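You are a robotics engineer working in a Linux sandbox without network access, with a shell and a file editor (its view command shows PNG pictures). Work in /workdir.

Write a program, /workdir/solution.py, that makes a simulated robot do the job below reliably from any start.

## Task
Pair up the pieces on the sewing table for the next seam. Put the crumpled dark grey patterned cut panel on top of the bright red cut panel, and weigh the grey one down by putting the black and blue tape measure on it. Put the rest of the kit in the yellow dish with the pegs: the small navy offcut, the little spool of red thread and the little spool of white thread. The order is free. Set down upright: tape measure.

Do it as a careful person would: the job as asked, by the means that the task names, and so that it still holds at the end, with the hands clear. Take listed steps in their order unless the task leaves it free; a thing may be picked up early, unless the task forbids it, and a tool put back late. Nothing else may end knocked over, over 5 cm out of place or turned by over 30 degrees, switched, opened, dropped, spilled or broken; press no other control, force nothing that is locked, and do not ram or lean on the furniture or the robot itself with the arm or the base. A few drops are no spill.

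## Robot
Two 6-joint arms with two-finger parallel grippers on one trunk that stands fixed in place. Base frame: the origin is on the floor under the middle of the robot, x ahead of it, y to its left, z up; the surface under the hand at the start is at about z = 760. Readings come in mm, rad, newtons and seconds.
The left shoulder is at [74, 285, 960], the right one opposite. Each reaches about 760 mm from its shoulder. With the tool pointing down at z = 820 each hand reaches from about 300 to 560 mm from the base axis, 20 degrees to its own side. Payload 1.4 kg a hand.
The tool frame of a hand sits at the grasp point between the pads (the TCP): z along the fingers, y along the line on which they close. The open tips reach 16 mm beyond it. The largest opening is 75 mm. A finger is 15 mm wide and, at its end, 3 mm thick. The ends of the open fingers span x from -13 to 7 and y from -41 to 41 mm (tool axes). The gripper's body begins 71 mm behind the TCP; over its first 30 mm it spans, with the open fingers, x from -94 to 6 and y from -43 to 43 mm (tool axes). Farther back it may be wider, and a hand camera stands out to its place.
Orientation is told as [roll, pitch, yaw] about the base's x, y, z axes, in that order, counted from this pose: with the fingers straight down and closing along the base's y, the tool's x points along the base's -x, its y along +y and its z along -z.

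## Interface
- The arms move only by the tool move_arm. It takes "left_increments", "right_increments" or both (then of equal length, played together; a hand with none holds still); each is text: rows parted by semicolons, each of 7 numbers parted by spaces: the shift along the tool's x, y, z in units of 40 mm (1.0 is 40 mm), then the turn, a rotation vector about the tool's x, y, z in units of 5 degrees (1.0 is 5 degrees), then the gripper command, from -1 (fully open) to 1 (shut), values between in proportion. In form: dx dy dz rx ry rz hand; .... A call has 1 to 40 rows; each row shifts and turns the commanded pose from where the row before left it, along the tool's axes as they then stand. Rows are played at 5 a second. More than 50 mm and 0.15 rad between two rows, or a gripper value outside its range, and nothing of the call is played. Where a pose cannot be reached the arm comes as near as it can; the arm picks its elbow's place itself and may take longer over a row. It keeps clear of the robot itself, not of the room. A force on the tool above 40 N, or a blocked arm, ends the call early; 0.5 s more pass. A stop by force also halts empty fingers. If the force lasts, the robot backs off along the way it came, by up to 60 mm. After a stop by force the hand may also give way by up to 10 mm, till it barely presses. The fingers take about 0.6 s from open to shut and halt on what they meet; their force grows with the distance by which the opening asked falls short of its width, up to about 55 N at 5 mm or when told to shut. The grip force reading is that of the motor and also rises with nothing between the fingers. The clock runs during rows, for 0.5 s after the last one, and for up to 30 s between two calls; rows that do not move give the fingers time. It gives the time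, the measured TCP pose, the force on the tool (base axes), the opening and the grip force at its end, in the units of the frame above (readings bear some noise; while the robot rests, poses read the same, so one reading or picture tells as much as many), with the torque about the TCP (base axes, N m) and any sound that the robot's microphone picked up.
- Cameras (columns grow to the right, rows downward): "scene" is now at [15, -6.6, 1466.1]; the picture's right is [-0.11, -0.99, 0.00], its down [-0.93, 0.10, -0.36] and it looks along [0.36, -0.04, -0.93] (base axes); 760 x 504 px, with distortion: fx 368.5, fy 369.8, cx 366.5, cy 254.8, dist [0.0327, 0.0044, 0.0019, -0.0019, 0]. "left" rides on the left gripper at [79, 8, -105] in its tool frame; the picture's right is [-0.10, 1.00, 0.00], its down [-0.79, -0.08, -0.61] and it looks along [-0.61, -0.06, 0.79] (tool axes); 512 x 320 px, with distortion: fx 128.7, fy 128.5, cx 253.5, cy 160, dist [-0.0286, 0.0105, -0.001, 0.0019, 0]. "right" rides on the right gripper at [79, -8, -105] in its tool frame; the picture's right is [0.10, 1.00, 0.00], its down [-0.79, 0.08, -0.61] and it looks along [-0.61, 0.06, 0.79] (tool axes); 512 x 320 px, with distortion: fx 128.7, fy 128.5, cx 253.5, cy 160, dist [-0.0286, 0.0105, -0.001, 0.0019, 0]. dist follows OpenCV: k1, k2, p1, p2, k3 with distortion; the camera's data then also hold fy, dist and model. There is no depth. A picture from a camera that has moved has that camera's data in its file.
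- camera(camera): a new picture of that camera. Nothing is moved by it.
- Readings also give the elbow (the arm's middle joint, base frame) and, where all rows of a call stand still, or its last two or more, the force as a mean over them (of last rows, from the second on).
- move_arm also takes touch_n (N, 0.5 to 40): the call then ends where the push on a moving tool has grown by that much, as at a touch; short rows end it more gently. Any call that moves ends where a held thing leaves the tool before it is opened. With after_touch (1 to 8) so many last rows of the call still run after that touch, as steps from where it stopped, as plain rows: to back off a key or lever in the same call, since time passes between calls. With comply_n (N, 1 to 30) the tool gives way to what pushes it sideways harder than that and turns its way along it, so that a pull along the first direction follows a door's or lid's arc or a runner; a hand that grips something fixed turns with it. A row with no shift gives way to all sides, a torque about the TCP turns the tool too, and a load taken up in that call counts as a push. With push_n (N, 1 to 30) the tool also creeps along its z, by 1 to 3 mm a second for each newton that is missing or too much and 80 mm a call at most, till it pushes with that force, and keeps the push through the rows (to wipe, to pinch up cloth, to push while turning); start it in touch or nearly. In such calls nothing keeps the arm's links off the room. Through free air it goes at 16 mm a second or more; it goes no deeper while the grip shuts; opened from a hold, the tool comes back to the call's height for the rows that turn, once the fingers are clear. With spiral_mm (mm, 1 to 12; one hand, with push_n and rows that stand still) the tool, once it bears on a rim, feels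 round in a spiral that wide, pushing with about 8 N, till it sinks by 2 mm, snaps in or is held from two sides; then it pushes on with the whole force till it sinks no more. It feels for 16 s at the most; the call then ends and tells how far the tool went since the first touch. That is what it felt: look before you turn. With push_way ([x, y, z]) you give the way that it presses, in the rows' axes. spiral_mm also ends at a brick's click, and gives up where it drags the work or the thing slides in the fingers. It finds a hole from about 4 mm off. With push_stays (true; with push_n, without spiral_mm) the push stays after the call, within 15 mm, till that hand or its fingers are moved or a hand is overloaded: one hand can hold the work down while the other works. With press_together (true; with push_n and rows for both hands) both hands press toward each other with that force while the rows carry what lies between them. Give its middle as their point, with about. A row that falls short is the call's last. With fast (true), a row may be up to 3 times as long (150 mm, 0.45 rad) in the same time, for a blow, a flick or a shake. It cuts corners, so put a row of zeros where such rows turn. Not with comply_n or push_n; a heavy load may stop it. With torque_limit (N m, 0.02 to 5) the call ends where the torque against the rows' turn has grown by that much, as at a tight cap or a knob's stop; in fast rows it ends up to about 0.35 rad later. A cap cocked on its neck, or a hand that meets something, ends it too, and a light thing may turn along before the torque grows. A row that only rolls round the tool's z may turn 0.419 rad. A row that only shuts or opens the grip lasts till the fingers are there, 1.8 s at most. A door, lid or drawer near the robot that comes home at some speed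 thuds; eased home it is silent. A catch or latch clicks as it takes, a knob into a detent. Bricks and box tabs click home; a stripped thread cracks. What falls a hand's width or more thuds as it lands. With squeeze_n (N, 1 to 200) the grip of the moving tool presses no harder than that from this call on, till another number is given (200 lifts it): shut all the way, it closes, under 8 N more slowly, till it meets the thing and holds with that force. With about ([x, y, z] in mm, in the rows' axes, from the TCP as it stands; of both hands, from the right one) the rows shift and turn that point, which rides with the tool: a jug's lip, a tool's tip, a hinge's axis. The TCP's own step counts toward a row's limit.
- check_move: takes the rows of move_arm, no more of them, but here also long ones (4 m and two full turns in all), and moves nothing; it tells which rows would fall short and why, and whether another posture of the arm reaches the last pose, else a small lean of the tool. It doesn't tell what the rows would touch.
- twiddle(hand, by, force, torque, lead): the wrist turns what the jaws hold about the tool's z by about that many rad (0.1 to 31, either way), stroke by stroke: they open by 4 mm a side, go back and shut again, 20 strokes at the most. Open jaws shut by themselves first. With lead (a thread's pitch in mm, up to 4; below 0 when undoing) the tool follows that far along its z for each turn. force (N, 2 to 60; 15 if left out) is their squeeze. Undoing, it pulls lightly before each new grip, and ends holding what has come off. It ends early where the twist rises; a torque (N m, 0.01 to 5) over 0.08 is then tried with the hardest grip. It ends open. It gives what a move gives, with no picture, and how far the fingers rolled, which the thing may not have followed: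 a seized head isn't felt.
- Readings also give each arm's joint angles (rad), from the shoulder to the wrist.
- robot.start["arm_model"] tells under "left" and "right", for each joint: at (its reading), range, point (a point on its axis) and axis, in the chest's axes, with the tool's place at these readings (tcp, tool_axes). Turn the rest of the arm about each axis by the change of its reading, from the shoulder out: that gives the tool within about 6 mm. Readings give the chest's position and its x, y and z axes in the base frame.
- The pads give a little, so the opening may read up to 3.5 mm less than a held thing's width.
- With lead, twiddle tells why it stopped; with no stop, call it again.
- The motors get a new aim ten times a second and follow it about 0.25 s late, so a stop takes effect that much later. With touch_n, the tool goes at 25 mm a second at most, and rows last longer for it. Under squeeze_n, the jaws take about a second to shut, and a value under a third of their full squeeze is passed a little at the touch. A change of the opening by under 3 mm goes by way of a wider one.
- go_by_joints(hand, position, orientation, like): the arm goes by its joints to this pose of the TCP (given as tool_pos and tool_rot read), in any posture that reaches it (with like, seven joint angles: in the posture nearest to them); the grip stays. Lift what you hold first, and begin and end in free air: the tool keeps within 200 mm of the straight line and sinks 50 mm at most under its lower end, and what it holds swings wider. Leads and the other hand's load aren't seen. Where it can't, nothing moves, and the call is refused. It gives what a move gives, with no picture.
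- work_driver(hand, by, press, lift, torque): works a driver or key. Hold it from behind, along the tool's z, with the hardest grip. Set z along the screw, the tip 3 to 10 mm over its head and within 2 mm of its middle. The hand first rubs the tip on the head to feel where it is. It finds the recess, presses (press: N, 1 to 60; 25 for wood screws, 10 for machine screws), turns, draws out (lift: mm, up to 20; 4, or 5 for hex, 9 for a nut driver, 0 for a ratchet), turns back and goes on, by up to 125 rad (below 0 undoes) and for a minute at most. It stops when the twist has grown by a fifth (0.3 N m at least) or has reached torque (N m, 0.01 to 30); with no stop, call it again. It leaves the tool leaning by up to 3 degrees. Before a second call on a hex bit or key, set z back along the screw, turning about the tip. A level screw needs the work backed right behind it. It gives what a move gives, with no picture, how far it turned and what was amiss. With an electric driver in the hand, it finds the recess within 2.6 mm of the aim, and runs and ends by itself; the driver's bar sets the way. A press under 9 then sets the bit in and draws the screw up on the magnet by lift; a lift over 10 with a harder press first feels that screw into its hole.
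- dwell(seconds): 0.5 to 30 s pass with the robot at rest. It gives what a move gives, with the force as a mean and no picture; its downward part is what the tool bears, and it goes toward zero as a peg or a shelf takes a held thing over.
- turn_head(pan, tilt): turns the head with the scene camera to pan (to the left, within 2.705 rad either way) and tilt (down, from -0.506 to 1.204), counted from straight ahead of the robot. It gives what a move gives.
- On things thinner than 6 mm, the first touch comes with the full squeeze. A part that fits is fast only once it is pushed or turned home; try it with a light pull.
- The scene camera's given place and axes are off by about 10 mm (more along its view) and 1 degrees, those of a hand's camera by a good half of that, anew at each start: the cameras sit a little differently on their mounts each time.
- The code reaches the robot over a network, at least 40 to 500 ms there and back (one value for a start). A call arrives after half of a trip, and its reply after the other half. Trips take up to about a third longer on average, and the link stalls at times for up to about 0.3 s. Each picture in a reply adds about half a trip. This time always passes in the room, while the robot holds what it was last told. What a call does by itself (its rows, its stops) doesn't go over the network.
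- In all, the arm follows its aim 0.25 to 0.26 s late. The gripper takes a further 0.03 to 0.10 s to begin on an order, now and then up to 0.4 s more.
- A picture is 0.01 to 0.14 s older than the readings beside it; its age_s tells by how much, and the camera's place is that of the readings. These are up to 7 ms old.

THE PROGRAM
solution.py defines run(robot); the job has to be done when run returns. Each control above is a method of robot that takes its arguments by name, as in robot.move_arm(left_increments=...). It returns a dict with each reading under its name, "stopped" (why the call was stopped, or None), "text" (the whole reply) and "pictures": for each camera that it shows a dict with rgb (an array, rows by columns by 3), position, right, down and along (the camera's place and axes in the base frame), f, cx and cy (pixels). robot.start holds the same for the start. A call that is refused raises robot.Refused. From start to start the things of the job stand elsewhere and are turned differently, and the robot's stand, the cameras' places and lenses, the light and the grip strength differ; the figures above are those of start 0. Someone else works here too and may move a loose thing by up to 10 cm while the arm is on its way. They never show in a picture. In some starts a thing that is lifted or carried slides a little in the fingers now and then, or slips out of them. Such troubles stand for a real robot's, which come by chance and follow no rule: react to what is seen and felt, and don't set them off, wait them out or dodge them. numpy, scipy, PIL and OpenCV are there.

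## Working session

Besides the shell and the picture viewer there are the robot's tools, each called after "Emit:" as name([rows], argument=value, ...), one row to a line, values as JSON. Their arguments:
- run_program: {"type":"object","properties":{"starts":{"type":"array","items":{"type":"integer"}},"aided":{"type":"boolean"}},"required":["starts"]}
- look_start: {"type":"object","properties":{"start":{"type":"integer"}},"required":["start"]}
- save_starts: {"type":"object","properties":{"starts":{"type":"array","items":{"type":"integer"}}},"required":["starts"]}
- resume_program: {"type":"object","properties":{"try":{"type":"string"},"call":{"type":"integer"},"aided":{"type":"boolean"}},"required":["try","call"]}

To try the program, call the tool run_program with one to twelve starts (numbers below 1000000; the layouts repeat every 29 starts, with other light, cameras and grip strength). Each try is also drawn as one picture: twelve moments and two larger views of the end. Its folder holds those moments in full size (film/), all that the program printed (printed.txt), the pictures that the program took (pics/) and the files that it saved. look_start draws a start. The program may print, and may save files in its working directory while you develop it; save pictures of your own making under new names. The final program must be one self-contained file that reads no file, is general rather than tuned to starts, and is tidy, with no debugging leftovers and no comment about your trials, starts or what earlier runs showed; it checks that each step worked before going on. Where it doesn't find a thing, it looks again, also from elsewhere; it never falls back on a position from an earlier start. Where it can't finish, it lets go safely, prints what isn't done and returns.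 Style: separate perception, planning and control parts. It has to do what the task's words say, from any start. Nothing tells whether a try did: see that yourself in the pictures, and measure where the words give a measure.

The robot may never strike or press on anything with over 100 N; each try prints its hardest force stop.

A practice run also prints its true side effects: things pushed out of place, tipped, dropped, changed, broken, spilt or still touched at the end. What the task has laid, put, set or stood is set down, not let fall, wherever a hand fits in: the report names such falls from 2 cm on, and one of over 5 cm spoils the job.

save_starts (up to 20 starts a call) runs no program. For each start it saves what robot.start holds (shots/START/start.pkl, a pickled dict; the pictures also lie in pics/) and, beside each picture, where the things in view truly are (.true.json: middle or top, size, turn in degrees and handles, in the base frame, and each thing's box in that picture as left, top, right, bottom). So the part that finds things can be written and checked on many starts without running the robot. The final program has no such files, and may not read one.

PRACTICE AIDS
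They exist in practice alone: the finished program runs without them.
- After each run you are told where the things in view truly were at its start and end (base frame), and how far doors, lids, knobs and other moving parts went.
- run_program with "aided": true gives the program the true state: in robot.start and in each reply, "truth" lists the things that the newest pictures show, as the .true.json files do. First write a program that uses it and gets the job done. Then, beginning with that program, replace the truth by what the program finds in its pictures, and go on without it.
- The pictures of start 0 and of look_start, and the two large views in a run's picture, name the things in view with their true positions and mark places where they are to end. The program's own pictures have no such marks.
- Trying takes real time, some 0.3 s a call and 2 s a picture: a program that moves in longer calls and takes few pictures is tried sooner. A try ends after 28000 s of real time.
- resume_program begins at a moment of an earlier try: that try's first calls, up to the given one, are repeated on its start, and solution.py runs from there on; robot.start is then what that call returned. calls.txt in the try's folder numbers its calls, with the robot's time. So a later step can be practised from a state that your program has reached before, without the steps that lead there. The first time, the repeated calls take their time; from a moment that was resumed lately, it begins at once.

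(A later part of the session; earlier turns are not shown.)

View /workdir/view/a.png

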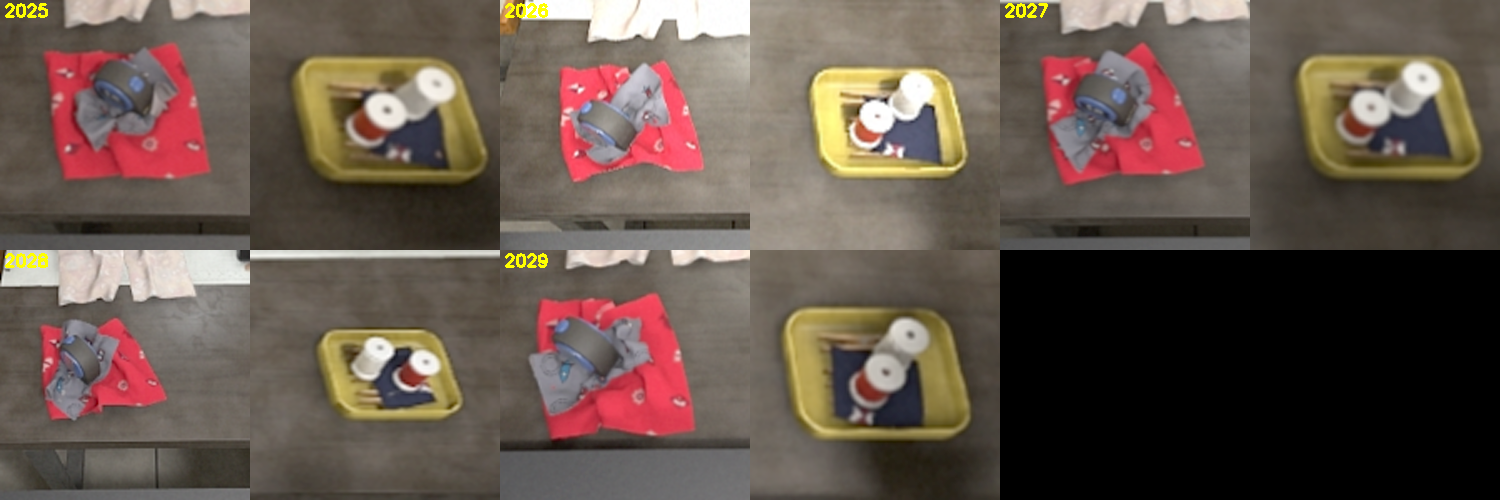

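View /workdir/view/b.png

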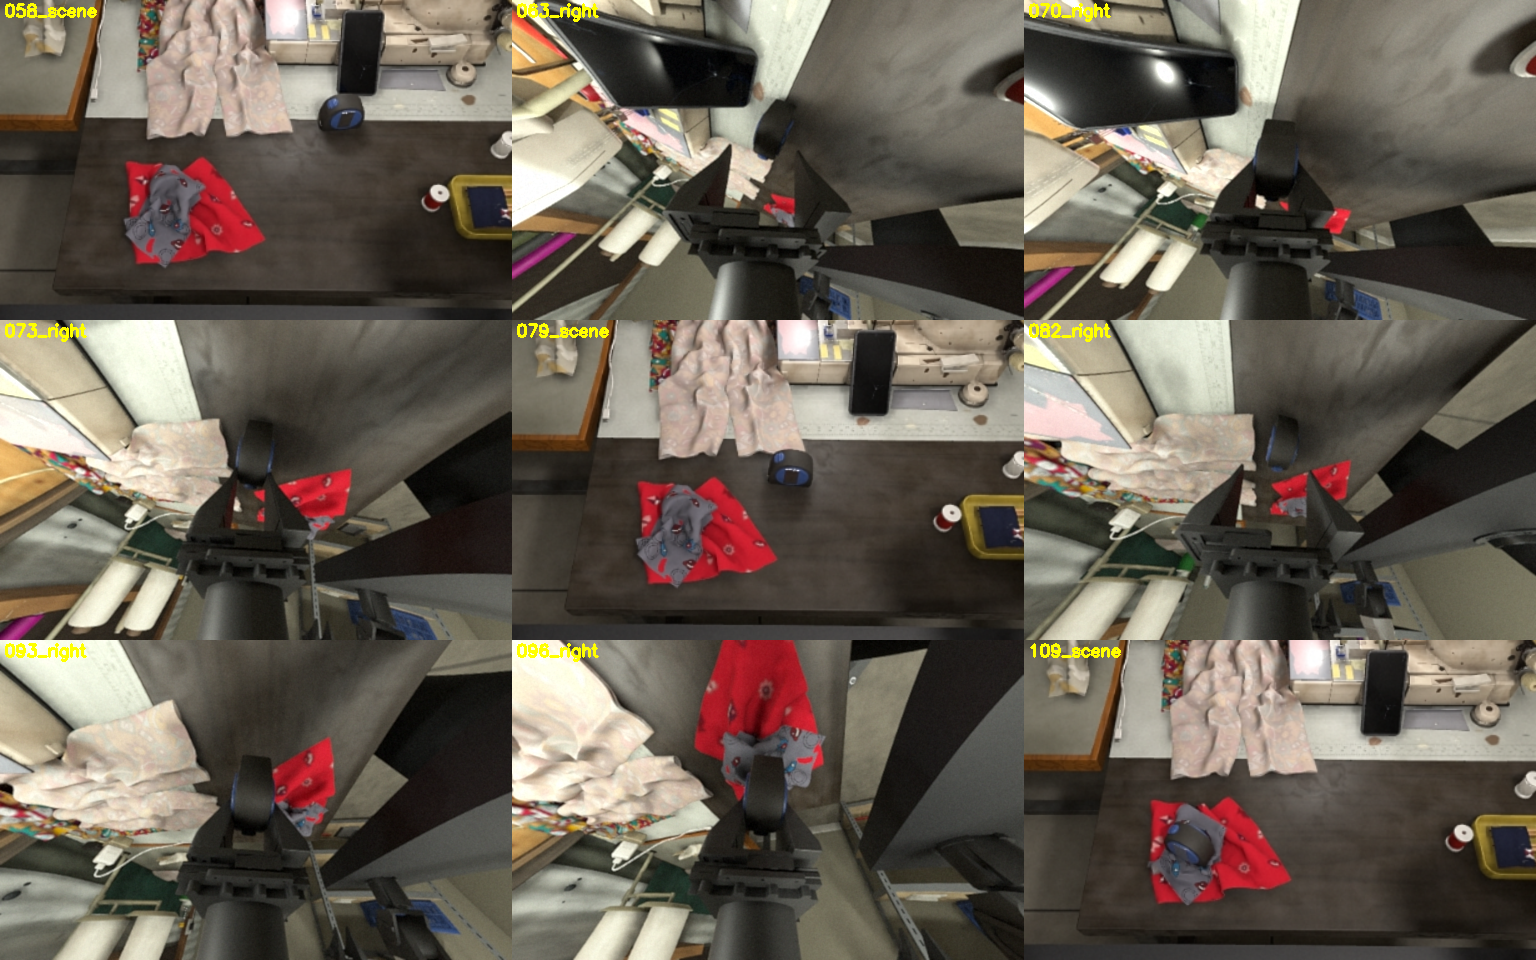

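Emit:
run_program(starts=[43500,90221,136884,203093,286412,358015,435041,528452,609219,715738,821677,930922])

```text
start 43500: the program ran to its end; ended at 227 s after 119 calls; force stops 0; side effects: none; picture: runs/039_start43500/film.png
truly, at the start (base frame, mm): grey cut panel middle [532.0, 231.0, 769.0], its own corners [[455.0, 282.0, 760.0], [450.0, 180.0, 760.0], [603.0, 184.0, 760.0], [615.0, 265.0, 761.0]], 59% lying open; red cut panel middle [282.0, 130.0, 770.0], its own corners [[197.0, 183.0, 760.0], [213.0, 7.0, 760.0], [373.0, 79.0, 761.0], [366.0, 212.0, 760.0]], 55% lying open; tape measure middle [314.0, -238.0, 793.0], turned 39.0 degrees; navy offcut middle [240.0, -93.0, 762.0], its own corners [[202.0, -64.0, 760.0], [208.0, -123.0, 762.0], [277.0, -123.0, 760.0], [271.0, -65.0, 767.0]], 100% lying open; peg dish middle [285.0, -389.0, 772.0], turned -90.0 degrees; thread spool middle [418.0, -219.0, 781.0], turned 118.0 degrees; thread spool middle [370.0, -389.0, 781.0], turned -26.0 degrees; middle needle tension knob middle [558.0, -375.0, 979.0], turned to 90.0 degrees (shut 0.0, open 180.0); left needle tension knob middle [558.0, -353.0, 1031.0], turned to 90.0 degrees (shut 0.0, open 180.0); clothes peg middle [311.0, -389.0, 769.0], turned -90.0 degrees; clothes peg middle [285.0, -389.0, 769.0], turned -90.0 degrees; right needle tension knob middle [564.0, -395.0, 936.0], turned to 90.0 degrees (shut 0.0, open 180.0); clothes peg middle [259.0, -389.0, 769.0], turned -90.0 degrees; spreader tension knob middle [563.0, -408.0, 889.0], turned to 90.0 degrees (shut 0.0, open 180.0); looper tension knob middle [554.0, -415.0, 851.0], turned to 90.0 degrees (shut 0.0, open 180.0); looper cover door middle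 [576.0, -296.0, 812.0], turned to -0.0 degrees (shut 0.0, open 80.0)
truly, at the end (base frame, mm): grey cut panel middle [285.0, 138.0, 775.0], its own corners [[310.0, 208.0, 771.0], [212.0, 140.0, 769.0], [283.0, 102.0, 772.0], [332.0, 81.0, 808.0]], 37% lying open; red cut panel middle [283.0, 132.0, 767.0], its own corners [[198.0, 181.0, 760.0], [215.0, 6.0, 761.0], [377.0, 78.0, 760.0], [364.0, 206.0, 760.0]], 58% lying open; tape measure middle [278.0, 162.0, 797.0], turned 56.0 degrees; navy offcut middle [266.0, -390.0, 776.0], its own corners [[299.0, -356.0, 774.0], [240.0, -355.0, 774.0], [239.0, -425.0, 779.0], [290.0, -425.0, 774.0]], 99% lying open; peg dish middle [285.0, -389.0, 772.0], turned -90.0 degrees; thread spool middle [285.0, -406.0, 796.0], turned 39.0 degrees; thread spool middle [274.0, -371.0, 796.0], turned -90.0 degrees; clothes peg middle [254.0, -389.0, 769.0], turned -94.0 degrees; clothes peg middle [285.0, -389.0, 769.0], turned -90.0 degrees; motor switch middle [155.0, -632.0, 670.0], turned to -0.0 degrees (shut 0.0, open 44.0); clothes peg middle [311.0, -389.0, 769.0], turned -90.0 degrees; lamp switch middle [155.0, -688.0, 680.0], turned to 44.0 degrees (shut 0.0, open 44.0)
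truly, parts that move: middle needle tension knob turns from 0 (shut) to 180 (open) degrees: 90 at the start, 90 to 90 on the way, 90 at the end; left needle tension knob turns from 0 (shut) to 180 (open) degrees: 90 at the start, 90 to 90 on the way, 90 at the end; right needle tension knob turns from 0 (shut) to 180 (open) degrees: 90 at the start, 90 to 90 on the way, 90 at the end; spreader tension knob turns from 0 (shut) to 180 (open) degrees: 90 at the start, 90 to 90 on the way, 90 at the end; looper tension knob turns from 0 (shut) to 180 (open) degrees: 90 at the start, 90 to 90 on the way, 90 at the end; looper cover door turns from 0 (shut) to 80 (open) degrees: -0 at the start, -0 to -0 on the way, -0 at the end; lamp switch turns from 0 (shut) to 44 (open) degrees: 44 at the start, 44 to 44 on the way, 44 at the end; motor switch turns from 0 (shut) to 44 (open) degrees: -0 at the start, -0 to -0 on the way, -0 at the end

start 90221: the program ran to its end; ended at 247 s after 125 calls; force stops 0; side effects: none; picture: runs/039_start90221/film.png
truly, at the start (base frame, mm): grey cut panel middle [582.0, 181.0, 769.0], its own corners [[505.0, 232.0, 760.0], [500.0, 130.0, 760.0], [653.0, 134.0, 760.0], [665.0, 215.0, 761.0]], 59% lying open; red cut panel middle [332.0, 80.0, 770.0], its own corners [[247.0, 133.0, 760.0], [263.0, -43.0, 760.0], [423.0, 29.0, 761.0], [416.0, 162.0, 760.0]], 55% lying open; tape measure middle [345.0, -215.0, 793.0], turned -93.0 degrees; navy offcut middle [290.0, -143.0, 762.0], its own corners [[252.0, -114.0, 760.0], [258.0, -173.0, 762.0], [327.0, -173.0, 760.0], [321.0, -115.0, 767.0]], 100% lying open; peg dish middle [335.0, -336.0, 772.0], turned -90.0 degrees; thread spool middle [489.0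, -206.0, 781.0], turned 98.0 degrees; thread spool middle [397.0, -495.0, 781.0], turned -180.0 degrees; clothes peg middle [309.0, -336.0, 769.0], turned -90.0 degrees; clothes peg middle [335.0, -336.0, 769.0], turned -90.0 degrees; clothes peg middle [361.0, -336.0, 769.0], turned -90.0 degrees; left needle tension knob middle [608.0, -403.0, 1031.0], turned to 90.0 degrees (shut 0.0, open 180.0); phone middle [605.0, -224.0, 818.0], turned 90.0 degrees; middle needle tension knob middle [608.0, -425.0, 979.0], turned to 90.0 degrees (shut 0.0, open 180.0); right needle tension knob middle [614.0, -445.0, 936.0], turned to 90.0 degrees (shut 0.0, open 180.0); folded steel cover middle [593.0, -328.0, 764.0], turned -90.0 degrees; looper cover door middle [626.0, -346.0, 812.0], turned to -0.0 degrees (shut 0.0, open 80.0)
truly, at the end (base frame, mm): grey cut panel middle [328.0, 105.0, 775.0], its own corners [[290.0, 168.0, 766.0], [255.0, 87.0, 781.0], [336.0, 34.0, 787.0], [391.0, 75.0, 791.0]], 42% lying open; red cut panel middle [331.0, 89.0, 767.0], its own corners [[247.0, 132.0, 760.0], [257.0, -25.0, 761.0], [426.0, 31.0, 760.0], [414.0, 149.0, 760.0]], 53% lying open; tape measure middle [329.0, 105.0, 797.0], turned -117.0 degrees; navy offcut middle [334.0, -354.0, 774.0], its own corners [[367.0, -320.0, 774.0], [307.0, -319.0, 774.0], [301.0, -386.0, 766.0], [360.0, -385.0, 765.0]], 100% lying open; peg dish middle [335.0, -336.0, 772.0], turned -90.0 degrees; thread spool middle [318.0, -325.0, 796.0], turned 133.0 degrees; thread spool middle [345.0, -365.0, 796.0], turned -174.0 degrees; clothes peg middle [309.0, -336.0, 769.0], turned -90.0 degrees; motor switch middle [205.0, -682.0, 670.0], turned to -0.0 degrees (shut 0.0, open 44.0); clothes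 peg middle [335.0, -336.0, 769.0], turned -90.0 degrees; lamp switch middle [205.0, -738.0, 680.0], turned to 44.0 degrees (shut 0.0, open 44.0); clothes peg middle [361.0, -336.0, 769.0], turned -90.0 degrees
truly, parts that move: left needle tension knob turns from 0 (shut) to 180 (open) degrees: 90 at the start, 90 to 90 on the way, 90 at the end; middle needle tension knob turns from 0 (shut) to 180 (open) degrees: 90 at the start, 90 to 90 on the way, 90 at the end; right needle tension knob turns from 0 (shut) to 180 (open) degrees: 90 at the start, 90 to 90 on the way, 90 at the end; looper cover door turns from 0 (shut) to 80 (open) degrees: -0 at the start, -0 to -0 on the way, -0 at the end; motor switch turns from 0 (shut) to 44 (open) degrees: -0 at the start, -0 to -0 on the way, -0 at the end; lamp switch turns from 0 (shut) to 44 (open) degrees: 44 at the start, 44 to 44 on the way, 44 at the end; needle bar slides from 0 (shut) to 18 (open) mm: 0 at the start, 0 to 0 on the way, 0 at the end; presser foot slides from 0 (shut) to 8 (open) mm: -0 at the start, -0 to -0 on the way, -0 at the end

start 136884: the program ran to its end; ended at 236 s after 121 calls; force stops 0; side effects: none; picture: runs/039_start136884/film.png
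truly, at the start (base frame, mm): grey cut panel middle [582.0, 181.0, 769.0], its own corners [[505.0, 232.0, 760.0], [500.0, 130.0, 760.0], [653.0, 134.0, 760.0], [665.0, 215.0, 761.0]], 59% lying open; red cut panel middle [332.0, 80.0, 770.0], its own corners [[247.0, 133.0, 760.0], [263.0, -43.0, 760.0], [423.0, 29.0, 761.0], [416.0, 162.0, 760.0]], 55% lying open; tape measure middle [326.0, -327.0, 793.0], turned -163.0 degrees; navy offcut middle [290.0, -143.0, 762.0], its own corners [[252.0, -114.0, 760.0], [258.0, -173.0, 762.0], [327.0, -173.0, 760.0], [321.0, -115.0, 767.0]], 100% lying open; peg dish middle [335.0, -459.0, 772.0], turned -90.0 degrees; thread spool middle [446.0, -435.0, 781.0], turned 51.0 degrees; thread spool middle [400.0, -563.0, 781.0], turned 18.0 degrees; clothes peg middle [309.0, -459.0, 769.0], turned -90.0 degrees; clothes peg middle [335.0, -459.0, 769.0], turned -90.0 degrees; clothes peg middle [361.0, -459.0, 769.0], turned -90.0 degrees; left needle tension knob middle [608.0, -403.0, 1031.0], turned to 90.0 degrees (shut 0.0, open 180.0); middle needle tension knob middle [608.0, -425.0, 979.0], turned to 90.0 degrees (shut 0.0, open 180.0); right needle tension knob middle [614.0, -445.0, 936.0], turned to 90.0 degrees (shut 0.0, open 180.0); spreader tension knob middle [613.0, -458.0, 889.0], turned to 90.0 degrees (shut 0.0, open 180.0); looper tension knob middle [604.0, -465.0, 851.0], turned to 90.0 degrees (shut 0.0, open 180.0); phone middle [605.0, -224.0, 818.0], turned 90.0 degrees
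truly, at the end (base frame, mm): grey cut panel middle [324.0, 106.0, 774.0], its own corners [[301.0, 182.0, 771.0], [266.0, 93.0, 797.0], [353.0, 27.0, 786.0], [386.0, 92.0, 778.0]], 47% lying open; red cut panel middle [331.0, 88.0, 766.0], its own corners [[247.0, 119.0, 760.0], [253.0, -23.0, 761.0], [427.0, 15.0, 760.0], [417.0, 159.0, 760.0]], 56% lying open; tape measure middle [317.0, 115.0, 797.0], turned -119.0 degrees; navy offcut middle [335.0, -452.0, 775.0], its own corners [[295.0, -426.0, 774.0], [305.0, -485.0, 777.0], [375.0, -478.0, 774.0], [364.0, -421.0, 778.0]], 100% lying open; peg dish middle [335.0, -459.0, 772.0], turned -90.0 degrees; thread spool middle [327.0, -448.0, 796.0], turned 35.0 degrees; thread spool middle [348.0, -483.0, 796.0], turned 12.0 degrees; clothes peg middle [309.0, -459.0, 769.0], turned -90.0 degrees; clothes peg middle [335.0, -459.0, 769.0], turned -90.0 degrees; motor switch middle [205.0, -682.0, 670.0], turned to -0.0 degrees (shut 0.0, open 44.0); lamp switch middle [205.0, -738.0, 680.0], turned to 44.0 degrees (shut 0.0, open 44.0)
truly, parts that move: left needle tension knob turns from 0 (shut) to 180 (open) degrees: 90 at the start, 90 to 90 on the way, 90 at the end; middle needle tension knob turns from 0 (shut) to 180 (open) degrees: 90 at the start, 90 to 90 on the way, 90 at the end; right needle tension knob turns from 0 (shut) to 180 (open) degrees: 90 at the start, 90 to 90 on the way, 90 at the end; spreader tension knob turns from 0 (shut) to 180 (open) degrees: 90 at the start, 90 to 90 on the way, 90 at the end; looper tension knob turns from 0 (shut) to 180 (open) degrees: 90 at the start, 90 to 90 on the way, 90 at the end; looper cover door turns from 0 (shut) to 80 (open) degrees: -0 at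 the start, -0 to -0 on the way, -0 at the end; motor switch turns from 0 (shut) to 44 (open) degrees: -0 at the start, -0 to -0 on the way, -0 at the end; lamp switch turns from 0 (shut) to 44 (open) degrees: 44 at the start, 44 to 44 on the way, 44 at the end

start 203093: the program ran to its end; ended at 238 s after 121 calls; force stops 0; side effects: none; picture: runs/039_start203093/film.png
truly, at the start (base frame, mm): grey cut panel middle [532.0, 231.0, 769.0], its own corners [[455.0, 282.0, 760.0], [450.0, 180.0, 760.0], [603.0, 184.0, 760.0], [615.0, 265.0, 761.0]], 59% lying open; red cut panel middle [282.0, 130.0, 770.0], its own corners [[197.0, 183.0, 760.0], [213.0, 7.0, 760.0], [373.0, 79.0, 761.0], [366.0, 212.0, 760.0]], 55% lying open; tape measure middle [250.0, -283.0, 793.0], turned 98.0 degrees; navy offcut middle [240.0, -93.0, 762.0], its own corners [[202.0, -64.0, 760.0], [208.0, -123.0, 762.0], [277.0, -123.0, 760.0], [271.0, -65.0, 767.0]], 100% lying open; peg dish middle [285.0, -415.0, 772.0], turned -90.0 degrees; thread spool middle [416.0, -512.0, 781.0], turned -46.0 degrees; thread spool middle [403.0, -426.0, 781.0], turned 155.0 degrees; left needle tension knob middle [558.0, -353.0, 1031.0], turned to 90.0 degrees (shut 0.0, open 180.0); middle needle tension knob middle [558.0, -375.0, 979.0], turned to 90.0 degrees (shut 0.0, open 180.0); right needle tension knob middle [564.0, -395.0, 936.0], turned to 90.0 degrees (shut 0.0, open 180.0); clothes peg middle [311.0, -415.0, 769.0], turned -90.0 degrees; clothes peg middle [285.0, -415.0, 769.0], turned -90.0 degrees; clothes peg middle [259.0, -415.0, 769.0], turned -90.0 degrees; spreader tension knob middle [563.0, -408.0, 889.0], turned to 90.0 degrees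 (shut 0.0, open 180.0); looper tension knob middle [554.0, -415.0, 851.0], turned to 90.0 degrees (shut 0.0, open 180.0); looper cover door middle [576.0, -296.0, 812.0], turned to -0.0 degrees (shut 0.0, open 80.0)
truly, at the end (base frame, mm): grey cut panel middle [285.0, 165.0, 772.0], its own corners [[293.0, 206.0, 764.0], [231.0, 192.0, 795.0], [268.0, 112.0, 762.0], [360.0, 128.0, 780.0]], 33% lying open; red cut panel middle [283.0, 143.0, 766.0], its own corners [[200.0, 171.0, 760.0], [206.0, 28.0, 761.0], [378.0, 72.0, 760.0], [366.0, 206.0, 766.0]], 57% lying open; tape measure middle [270.0, 177.0, 798.0], turned -109.0 degrees; navy offcut middle [277.0, -424.0, 777.0], its own corners [[312.0, -397.0, 780.0], [254.0, -395.0, 776.0], [244.0, -453.0, 776.0], [300.0, -452.0, 767.0]], 83% lying open; peg dish middle [285.0, -415.0, 772.0], turned -90.0 degrees; thread spool middle [276.0, -393.0, 796.0], turned -88.0 degrees; thread spool middle [301.0, -442.0, 795.0], turned 118.0 degrees; clothes peg middle [260.0, -416.0, 769.0], turned -90.0 degrees; clothes peg middle [311.0, -415.0, 769.0], turned -90.0 degrees; motor switch middle [155.0, -632.0, 670.0], turned to -0.0 degrees (shut 0.0, open 44.0); lamp switch middle [155.0, -688.0, 680.0], turned to 44.0 degrees (shut 0.0, open 44.0)
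truly, parts that move: left needle tension knob turns from 0 (shut) to 180 (open) degrees: 90 at the start, 90 to 90 on the way, 90 at the end; middle needle tension knob turns from 0 (shut) to 180 (open) degrees: 90 at the start, 90 to 90 on the way, 90 at the end; right needle tension knob turns from 0 (shut) to 180 (open) degrees: 90 at the start, 90 to 90 on the way, 90 at the end; spreader tension knob turns from 0 (shut) to 180 (open) degrees: 90 at the start, 90 to 90 on the way, 90 at the end; looper tension knob turns from 0 (shut) to 180 (open) degrees: 90 at the start, 90 to 90 on the way, 90 at the end; looper cover door turns from 0 (shut) to 80 (open) degrees: -0 at the start, -0 to -0 on the way, -0 at the end; motor switch turns from 0 (shut) to 44 (open) degrees: -0 at the start, -0 to -0 on the way, -0 at the end; lamp switch turns from 0 (shut) to 44 (open) degrees: 44 at the start, 44 to 44 on the way, 44 at the end

start 286412: the program ran to its end; ended at 262 s after 122 calls; force stops 0; side effects: none; picture: runs/039_start286412/film.png
truly, at the start (base frame, mm): grey cut panel middle [582.0, 181.0, 769.0], its own corners [[505.0, 232.0, 760.0], [500.0, 130.0, 760.0], [653.0, 134.0, 760.0], [665.0, 215.0, 761.0]], 59% lying open; red cut panel middle [332.0, 80.0, 770.0], its own corners [[247.0, 133.0, 760.0], [263.0, -43.0, 760.0], [423.0, 29.0, 761.0], [416.0, 162.0, 760.0]], 55% lying open; tape measure middle [481.0, -357.0, 793.0], turned 93.0 degrees; navy offcut middle [290.0, -143.0, 762.0], its own corners [[252.0, -114.0, 760.0], [258.0, -173.0, 762.0], [327.0, -173.0, 760.0], [321.0, -115.0, 767.0]], 100% lying open; peg dish middle [335.0, -436.0, 772.0], turned -90.0 degrees; thread spool middle [484.0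, -445.0, 781.0], turned 176.0 degrees; thread spool middle [457.0, -541.0, 781.0], turned -80.0 degrees; clothes peg middle [309.0, -436.0, 769.0], turned -90.0 degrees; clothes peg middle [335.0, -436.0, 769.0], turned -90.0 degrees; clothes peg middle [361.0, -436.0, 769.0], turned -90.0 degrees; left needle tension knob middle [608.0, -403.0, 1031.0], turned to 90.0 degrees (shut 0.0, open 180.0); middle needle tension knob middle [608.0, -425.0, 979.0], turned to 90.0 degrees (shut 0.0, open 180.0); right needle tension knob middle [614.0, -445.0, 936.0], turned to 90.0 degrees (shut 0.0, open 180.0); spreader tension knob middle [613.0, -458.0, 889.0], turned to 90.0 degrees (shut 0.0, open 180.0); phone middle [605.0, -224.0, 818.0], turned 90.0 degrees; looper tension knob middle [604.0, -465.0, 851.0], turned to 90.0 degrees (shut 0.0, open 180.0)
truly, at the end (base frame, mm): grey cut panel middle [329.0, 79.0, 773.0], its own corners [[291.0, 150.0, 774.0], [260.0, 62.0, 775.0], [339.0, -1.0, 768.0], [403.0, 65.0, 768.0]], 46% lying open; red cut panel middle [332.0, 88.0, 767.0], its own corners [[246.0, 132.0, 760.0], [281.0, -41.0, 760.0], [429.0, 57.0, 763.0], [416.0, 162.0, 760.0]], 52% lying open; tape measure middle [323.0, 77.0, 797.0], turned 56.0 degrees; navy offcut middle [330.0, -450.0, 774.0], its own corners [[363.0, -417.0, 774.0], [304.0, -414.0, 774.0], [296.0, -483.0, 771.0], [355.0, -486.0, 773.0]], 100% lying open; peg dish middle [335.0, -436.0, 772.0], turned -90.0 degrees; thread spool middle [323.0, -410.0, 796.0], turned 144.0 degrees; thread spool middle [350.0, -452.0, 796.0], turned -106.0 degrees; clothes peg middle [309.0, -436.0, 769.0], turned -90.0 degrees; clothes peg middle [361.0, -436.0, 769.0], turned -90.0 degrees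; motor switch middle [205.0, -682.0, 670.0], turned to -0.0 degrees (shut 0.0, open 44.0); lamp switch middle [205.0, -738.0, 680.0], turned to 44.0 degrees (shut 0.0, open 44.0)
truly, parts that move: left needle tension knob turns from 0 (shut) to 180 (open) degrees: 90 at the start, 90 to 90 on the way, 90 at the end; middle needle tension knob turns from 0 (shut) to 180 (open) degrees: 90 at the start, 90 to 90 on the way, 90 at the end; right needle tension knob turns from 0 (shut) to 180 (open) degrees: 90 at the start, 90 to 90 on the way, 90 at the end; spreader tension knob turns from 0 (shut) to 180 (open) degrees: 90 at the start, 90 to 90 on the way, 90 at the end; looper tension knob turns from 0 (shut) to 180 (open) degrees: 90 at the start, 90 to 90 on the way, 90 at the end; motor switch turns from 0 (shut) to 44 (open) degrees: -0 at the start, -0 to -0 on the way, -0 at the end; lamp switch turns from 0 (shut) to 44 (open) degrees: 44 at the start, 44 to 44 on the way, 44 at the end; looper cover door turns from 0 (shut) to 80 (open) degrees: -0 at the start, -0 to -0 on the way, -0 at the end

start 358015: the program ran to its end; ended at 239 s after 123 calls; force stops 0; side effects: none; picture: runs/039_start358015/film.png
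truly, at the start (base frame, mm): grey cut panel middle [682.0, 181.0, 769.0], its own corners [[605.0, 232.0, 760.0], [600.0, 130.0, 760.0], [753.0, 134.0, 760.0], [765.0, 215.0, 761.0]], 59% lying open; red cut panel middle [432.0, 80.0, 770.0], its own corners [[347.0, 133.0, 760.0], [363.0, -43.0, 760.0], [523.0, 29.0, 761.0], [516.0, 162.0, 760.0]], 55% lying open; tape measure middle [501.0, -161.0, 793.0], turned -15.0 degrees; navy offcut middle [390.0, -143.0, 762.0], its own corners [[352.0, -114.0, 760.0], [358.0, -173.0, 762.0], [427.0, -173.0, 760.0], [421.0, -115.0, 767.0]], 100% lying open; peg dish middle [435.0, -263.0, 772.0], turned -90.0 degrees; thread spool middle [595.0, -155.0, 781.0], turned -116.0 degrees; thread spool middle [589.0, -464.0, 781.0], turned 124.0 degrees; clothes peg middle [409.0, -263.0, 769.0], turned -90.0 degrees; clothes peg middle [435.0, -263.0, 769.0], turned -90.0 degrees; clothes peg middle [461.0, -263.0, 769.0], turned -90.0 degrees; phone middle [705.0, -224.0, 818.0], turned 90.0 degrees; left needle tension knob middle [708.0, -403.0, 1031.0], turned to 90.0 degrees (shut 0.0, open 180.0); middle needle tension knob middle [708.0, -425.0, 979.0], turned to 90.0 degrees (shut 0.0, open 180.0); folded steel cover middle [693.0, -328.0, 764.0], turned -90.0 degrees; looper cover door middle [726.0, -346.0, 812.0], turned to -0.0 degrees (shut 0.0, open 80.0); right needle tension knob middle [714.0, -445.0, 936.0], turned to 90.0 degrees (shut 0.0, open 180.0)
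truly, at the end (base frame, mm): grey cut panel middle [441.0, 126.0, 771.0], its own corners [[406.0, 187.0, 761.0], [376.0, 88.0, 771.0], [483.0, 55.0, 783.0], [510.0, 110.0, 761.0]], 51% lying open; red cut panel middle [436.0, 88.0, 766.0], its own corners [[354.0, 124.0, 760.0], [358.0, -36.0, 761.0], [527.0, 18.0, 760.0], [526.0, 166.0, 760.0]], 62% lying open; tape measure middle [467.0, 110.0, 796.0], turned 47.0 degrees; navy offcut middle [429.0, -269.0, 775.0], its own corners [[388.0, -243.0, 775.0], [423.0, -269.0, 772.0], [466.0, -298.0, 778.0], [457.0, -239.0, 778.0]], 95% lying open; peg dish middle [435.0, -263.0, 772.0], turned -90.0 degrees; thread spool middle [418.0, -241.0, 796.0], turned -121.0 degrees; thread spool middle [438.0, -265.0, 796.0], turned 92.0 degrees; motor switch middle [305.0, -682.0, 670.0], turned to -0.0 degrees (shut 0.0, open 44.0); lamp switch middle [305.0, -738.0, 680.0], turned to 44.0 degrees (shut 0.0, open 44.0); clothes peg middle [409.0, -264.0, 769.0], turned -90.0 degrees
truly, parts that move: left needle tension knob turns from 0 (shut) to 180 (open) degrees: 90 at the start, 90 to 90 on the way, 90 at the end; middle needle tension knob turns from 0 (shut) to 180 (open) degrees: 90 at the start, 90 to 90 on the way, 90 at the end; looper cover door turns from 0 (shut) to 80 (open) degrees: -0 at the start, -0 to -0 on the way, -0 at the end; right needle tension knob turns from 0 (shut) to 180 (open) degrees: 90 at the start, 90 to 90 on the way, 90 at the end; motor switch turns from 0 (shut) to 44 (open) degrees: -0 at the start, -0 to -0 on the way, -0 at the end; lamp switch turns from 0 (shut) to 44 (open) degrees: 44 at the start, 44 to 44 on the way, 44 at the end; needle bar slides from 0 (shut) to 18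 (open) mm: 0 at the start, 0 to 0 on the way, 0 at the end; presser foot slides from 0 (shut) to 8 (open) mm: -0 at the start, -0 to -0 on the way, -0 at the end

start 435041: the program ran to its end; ended at 234 s after 122 calls; force stops 0; side effects: none; picture: runs/039_start435041/film.png
truly, at the start (base frame, mm): grey cut panel middle [532.0, 181.0, 769.0], its own corners [[455.0, 232.0, 760.0], [450.0, 130.0, 760.0], [603.0, 134.0, 760.0], [615.0, 215.0, 761.0]], 59% lying open; red cut panel middle [282.0, 80.0, 770.0], its own corners [[197.0, 133.0, 760.0], [213.0, -43.0, 760.0], [373.0, 29.0, 761.0], [366.0, 162.0, 760.0]], 55% lying open; tape measure middle [413.0, -151.0, 793.0], turned 176.0 degrees; navy offcut middle [240.0, -143.0, 762.0], its own corners [[202.0, -114.0, 760.0], [208.0, -173.0, 762.0], [277.0, -173.0, 760.0], [271.0, -115.0, 767.0]], 100% lying open; peg dish middle [285.0, -354.0, 772.0], turned -90.0 degrees; thread spool middle [316.0, -210.0, 781.0], turned -54.0 degrees; thread spool middle [437.0, -424.0, 781.0], turned -32.0 degrees; clothes peg middle [259.0, -354.0, 769.0], turned -90.0 degrees; clothes peg middle [285.0, -354.0, 769.0], turned -90.0 degrees; clothes peg middle [311.0, -354.0, 769.0], turned -90.0 degrees; left needle tension knob middle [558.0, -403.0, 1031.0], turned to 90.0 degrees (shut 0.0, open 180.0); middle needle tension knob middle [558.0, -425.0, 979.0], turned to 90.0 degrees (shut 0.0, open 180.0); right needle tension knob middle [564.0, -445.0, 936.0], turned to 90.0 degrees (shut 0.0, open 180.0); phone middle [555.0, -224.0, 818.0], turned 90.0 degrees; spreader tension knob middle [563.0, -458.0, 889.0], turned to 90.0 degrees (shut 0.0, open 180.0); phone connector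 middle [503.0, 251.0, 763.0], turned -90.0 degrees
truly, at the end (base frame, mm): grey cut panel middle [296.0, 98.0, 775.0], its own corners [[295.0, 179.0, 771.0], [221.0, 124.0, 780.0], [269.0, 41.0, 781.0], [355.0, 65.0, 767.0]], 47% lying open; red cut panel middle [281.0, 90.0, 766.0], its own corners [[197.0, 128.0, 761.0], [210.0, -23.0, 761.0], [376.0, 38.0, 761.0], [366.0, 158.0, 760.0]], 53% lying open; tape measure middle [310.0, 120.0, 797.0], turned -121.0 degrees; navy offcut middle [280.0, -368.0, 774.0], its own corners [[316.0, -336.0, 774.0], [258.0, -332.0, 781.0], [245.0, -399.0, 771.0], [305.0, -405.0, 772.0]], 100% lying open; peg dish middle [285.0, -354.0, 772.0], turned -90.0 degrees; thread spool middle [265.0, -309.0, 778.0], turned -99.0 degrees; thread spool middle [299.0, -365.0, 796.0], turned -56.0 degrees; clothes peg middle [257.0, -355.0, 769.0], turned -89.0 degrees; clothes peg middle [289.0, -354.0, 769.0], turned -95.0 degrees; motor switch middle [155.0, -682.0, 670.0], turned to -0.0 degrees (shut 0.0, open 44.0); clothes peg middle [311.0, -354.0, 769.0], turned -90.0 degrees
truly, parts that move: left needle tension knob turns from 0 (shut) to 180 (open) degrees: 90 at the start, 90 to 90 on the way, 90 at the end; middle needle tension knob turns from 0 (shut) to 180 (open) degrees: 90 at the start, 90 to 90 on the way, 90 at the end; right needle tension knob turns from 0 (shut) to 180 (open) degrees: 90 at the start, 90 to 90 on the way, 90 at the end; spreader tension knob turns from 0 (shut) to 180 (open) degrees: 90 at the start, 90 to 90 on the way, 90 at the end; oil filler lid turns from 0 (shut) to 110 (open) degrees: -0 at the start, -0 to -0 on the way, -0 at the end; looper cover door turns from 0 (shut) to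 80 (open) degrees: -0 at the start, -0 to -0 on the way, -0 at the end; lamp switch turns from 0 (shut) to 44 (open) degrees: 44 at the start, 44 to 44 on the way, 44 at the end; motor switch turns from 0 (shut) to 44 (open) degrees: -0 at the start, -0 to -0 on the way, -0 at the end

start 528452: the program ran to its end; ended at 225 s after 119 calls; force stops 0; side effects: none; picture: runs/039_start528452/film.png
truly, at the start (base frame, mm): grey cut panel middle [582.0, 181.0, 769.0], its own corners [[505.0, 232.0, 760.0], [500.0, 130.0, 760.0], [653.0, 134.0, 760.0], [665.0, 215.0, 761.0]], 59% lying open; red cut panel middle [332.0, 80.0, 770.0], its own corners [[247.0, 133.0, 760.0], [263.0, -43.0, 760.0], [423.0, 29.0, 761.0], [416.0, 162.0, 760.0]], 55% lying open; tape measure middle [432.0, -185.0, 793.0], turned -132.0 degrees; navy offcut middle [290.0, -143.0, 762.0], its own corners [[252.0, -114.0, 760.0], [258.0, -173.0, 762.0], [327.0, -173.0, 760.0], [321.0, -115.0, 767.0]], 100% lying open; peg dish middle [335.0, -362.0, 772.0], turned -90.0 degrees; thread spool middle [479.0, -368.0, 781.0], turned -168.0 degrees; thread spool middle [447.0, -503.0, 781.0], turned -75.0 degrees; clothes peg middle [309.0, -362.0, 769.0], turned -90.0 degrees; clothes peg middle [335.0, -362.0, 769.0], turned -90.0 degrees; clothes peg middle [361.0, -362.0, 769.0], turned -90.0 degrees; left needle tension knob middle [608.0, -403.0, 1031.0], turned to 90.0 degrees (shut 0.0, open 180.0); phone middle [605.0, -224.0, 818.0], turned 90.0 degrees; middle needle tension knob middle [608.0, -425.0, 979.0], turned to 90.0 degrees (shut 0.0, open 180.0); right needle tension knob middle [614.0, -445.0, 936.0], turned to 90.0 degrees (shut 0.0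, open 180.0); folded steel cover middle [593.0, -328.0, 764.0], turned -90.0 degrees; looper cover door middle [626.0, -346.0, 812.0], turned to -0.0 degrees (shut 0.0, open 80.0)
truly, at the end (base frame, mm): grey cut panel middle [330.0, 102.0, 770.0], its own corners [[269.0, 153.0, 771.0], [280.0, 71.0, 762.0], [352.0, 69.0, 763.0], [387.0, 89.0, 767.0]], 33% lying open; red cut panel middle [333.0, 82.0, 766.0], its own corners [[246.0, 132.0, 760.0], [270.0, -49.0, 760.0], [433.0, 20.0, 760.0], [417.0, 162.0, 760.0]], 60% lying open; tape measure middle [319.0, 98.0, 798.0], turned -122.0 degrees; navy offcut middle [331.0, -357.0, 775.0], its own corners [[290.0, -333.0, 773.0], [303.0, -391.0, 777.0], [371.0, -382.0, 774.0], [359.0, -324.0, 777.0]], 100% lying open; peg dish middle [335.0, -362.0, 772.0], turned -90.0 degrees; thread spool middle [321.0, -340.0, 796.0], turned 156.0 degrees; thread spool middle [346.0, -381.0, 796.0], turned -87.0 degrees; clothes peg middle [309.0, -362.0, 769.0], turned -90.0 degrees; clothes peg middle [336.0, -362.0, 769.0], turned -90.0 degrees; motor switch middle [205.0, -682.0, 670.0], turned to -0.0 degrees (shut 0.0, open 44.0); clothes peg middle [361.0, -362.0, 769.0], turned -90.0 degrees; lamp switch middle [205.0, -738.0, 680.0], turned to 44.0 degrees (shut 0.0, open 44.0)
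truly, parts that move: left needle tension knob turns from 0 (shut) to 180 (open) degrees: 90 at the start, 90 to 90 on the way, 90 at the end; middle needle tension knob turns from 0 (shut) to 180 (open) degrees: 90 at the start, 90 to 90 on the way, 90 at the end; right needle tension knob turns from 0 (shut) to 180 (open) degrees: 90 at the start, 90 to 90 on the way, 90 at the end; looper cover door turns from 0 (shut) to 80 (open) degrees: -0 at the start, -0 to -0 on the way, -0 at the end; needle bar slides from 0 (shut) to 18 (open) mm: 0 at the start, 0 to 0 on the way, 0 at the end; presser foot slides from 0 (shut) to 8 (open) mm: -0 at the start, -0 to -0 on the way, -0 at the end; motor switch turns from 0 (shut) to 44 (open) degrees: -0 at the start, -0 to -0 on the way, -0 at the end; lamp switch turns from 0 (shut) to 44 (open) degrees: 44 at the start, 44 to 44 on the way, 44 at the end

start 609219: the program ran to its end; ended at 236 s after 122 calls; force stops 0; side effects: none; picture: runs/039_start609219/film.png
truly, at the start (base frame, mm): grey cut panel middle [682.0, 181.0, 769.0], its own corners [[605.0, 232.0, 760.0], [600.0, 130.0, 760.0], [753.0, 134.0, 760.0], [765.0, 215.0, 761.0]], 59% lying open; red cut panel middle [432.0, 80.0, 770.0], its own corners [[347.0, 133.0, 760.0], [363.0, -43.0, 760.0], [523.0, 29.0, 761.0], [516.0, 162.0, 760.0]], 55% lying open; tape measure middle [501.0, -232.0, 793.0], turned 119.0 degrees; navy offcut middle [390.0, -143.0, 762.0], its own corners [[352.0, -114.0, 760.0], [358.0, -173.0, 762.0], [427.0, -173.0, 760.0], [421.0, -115.0, 767.0]], 100% lying open; peg dish middle [435.0, -357.0, 772.0], turned -90.0 degrees; thread spool middle [595.0, -259.0, 781.0], turned 101.0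 degrees; thread spool middle [431.0, -456.0, 781.0], turned 76.0 degrees; clothes peg middle [409.0, -357.0, 769.0], turned -90.0 degrees; clothes peg middle [435.0, -357.0, 769.0], turned -90.0 degrees; clothes peg middle [461.0, -357.0, 769.0], turned -90.0 degrees; left needle tension knob middle [708.0, -403.0, 1031.0], turned to 90.0 degrees (shut 0.0, open 180.0); middle needle tension knob middle [708.0, -425.0, 979.0], turned to 90.0 degrees (shut 0.0, open 180.0); right needle tension knob middle [714.0, -445.0, 936.0], turned to 90.0 degrees (shut 0.0, open 180.0); phone middle [705.0, -224.0, 818.0], turned 90.0 degrees; spreader tension knob middle [713.0, -458.0, 889.0], turned to 90.0 degrees (shut 0.0, open 180.0); folded steel cover middle [693.0, -328.0, 764.0], turned -90.0 degrees
truly, at the end (base frame, mm): grey cut panel middle [417.0, 95.0, 772.0], its own corners [[370.0, 154.0, 772.0], [355.0, 70.0, 771.0], [457.0, 38.0, 780.0], [481.0, 101.0, 761.0]], 44% lying open; red cut panel middle [432.0, 79.0, 767.0], its own corners [[348.0, 139.0, 760.0], [344.0, -30.0, 760.0], [519.0, 4.0, 760.0], [520.0, 159.0, 760.0]], 60% lying open; tape measure middle [422.0, 86.0, 797.0], turned -134.0 degrees; navy offcut middle [432.0, -354.0, 775.0], its own corners [[389.0, -333.0, 771.0], [407.0, -390.0, 774.0], [474.0, -375.0, 777.0], [457.0, -319.0, 778.0]], 100% lying open; peg dish middle [435.0, -357.0, 772.0], turned -90.0 degrees; thread spool middle [438.0, -343.0, 796.0], turned 98.0 degrees; thread spool middle [426.0, -383.0, 796.0], turned -157.0 degrees; clothes peg middle [409.0, -357.0, 769.0], turned -90.0 degrees; motor switch middle [305.0, -682.0, 670.0], turned to -0.0 degrees (shut 0.0, open 44.0); lamp switch middle [305.0, -738.0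, 680.0], turned to 44.0 degrees (shut 0.0, open 44.0); clothes peg middle [461.0, -357.0, 769.0], turned -90.0 degrees
truly, parts that move: left needle tension knob turns from 0 (shut) to 180 (open) degrees: 90 at the start, 90 to 90 on the way, 90 at the end; middle needle tension knob turns from 0 (shut) to 180 (open) degrees: 90 at the start, 90 to 90 on the way, 90 at the end; right needle tension knob turns from 0 (shut) to 180 (open) degrees: 90 at the start, 90 to 90 on the way, 90 at the end; spreader tension knob turns from 0 (shut) to 180 (open) degrees: 90 at the start, 90 to 90 on the way, 90 at the end; looper tension knob turns from 0 (shut) to 180 (open) degrees: 90 at the start, 90 to 90 on the way, 90 at the end; motor switch turns from 0 (shut) to 44 (open) degrees: -0 at the start, -0 to -0 on the way, -0 at the end; lamp switch turns from 0 (shut) to 44 (open) degrees: 44 at the start, 44 to 44 on the way, 44 at the end; looper cover door turns from 0 (shut) to 80 (open) degrees: -0 at the start, -0 to -0 on the way, -0 at the end

start 715738: the program ran to its end; ended at 276 s after 121 calls; force stops 0; side effects: none; picture: runs/039_start715738/film.png
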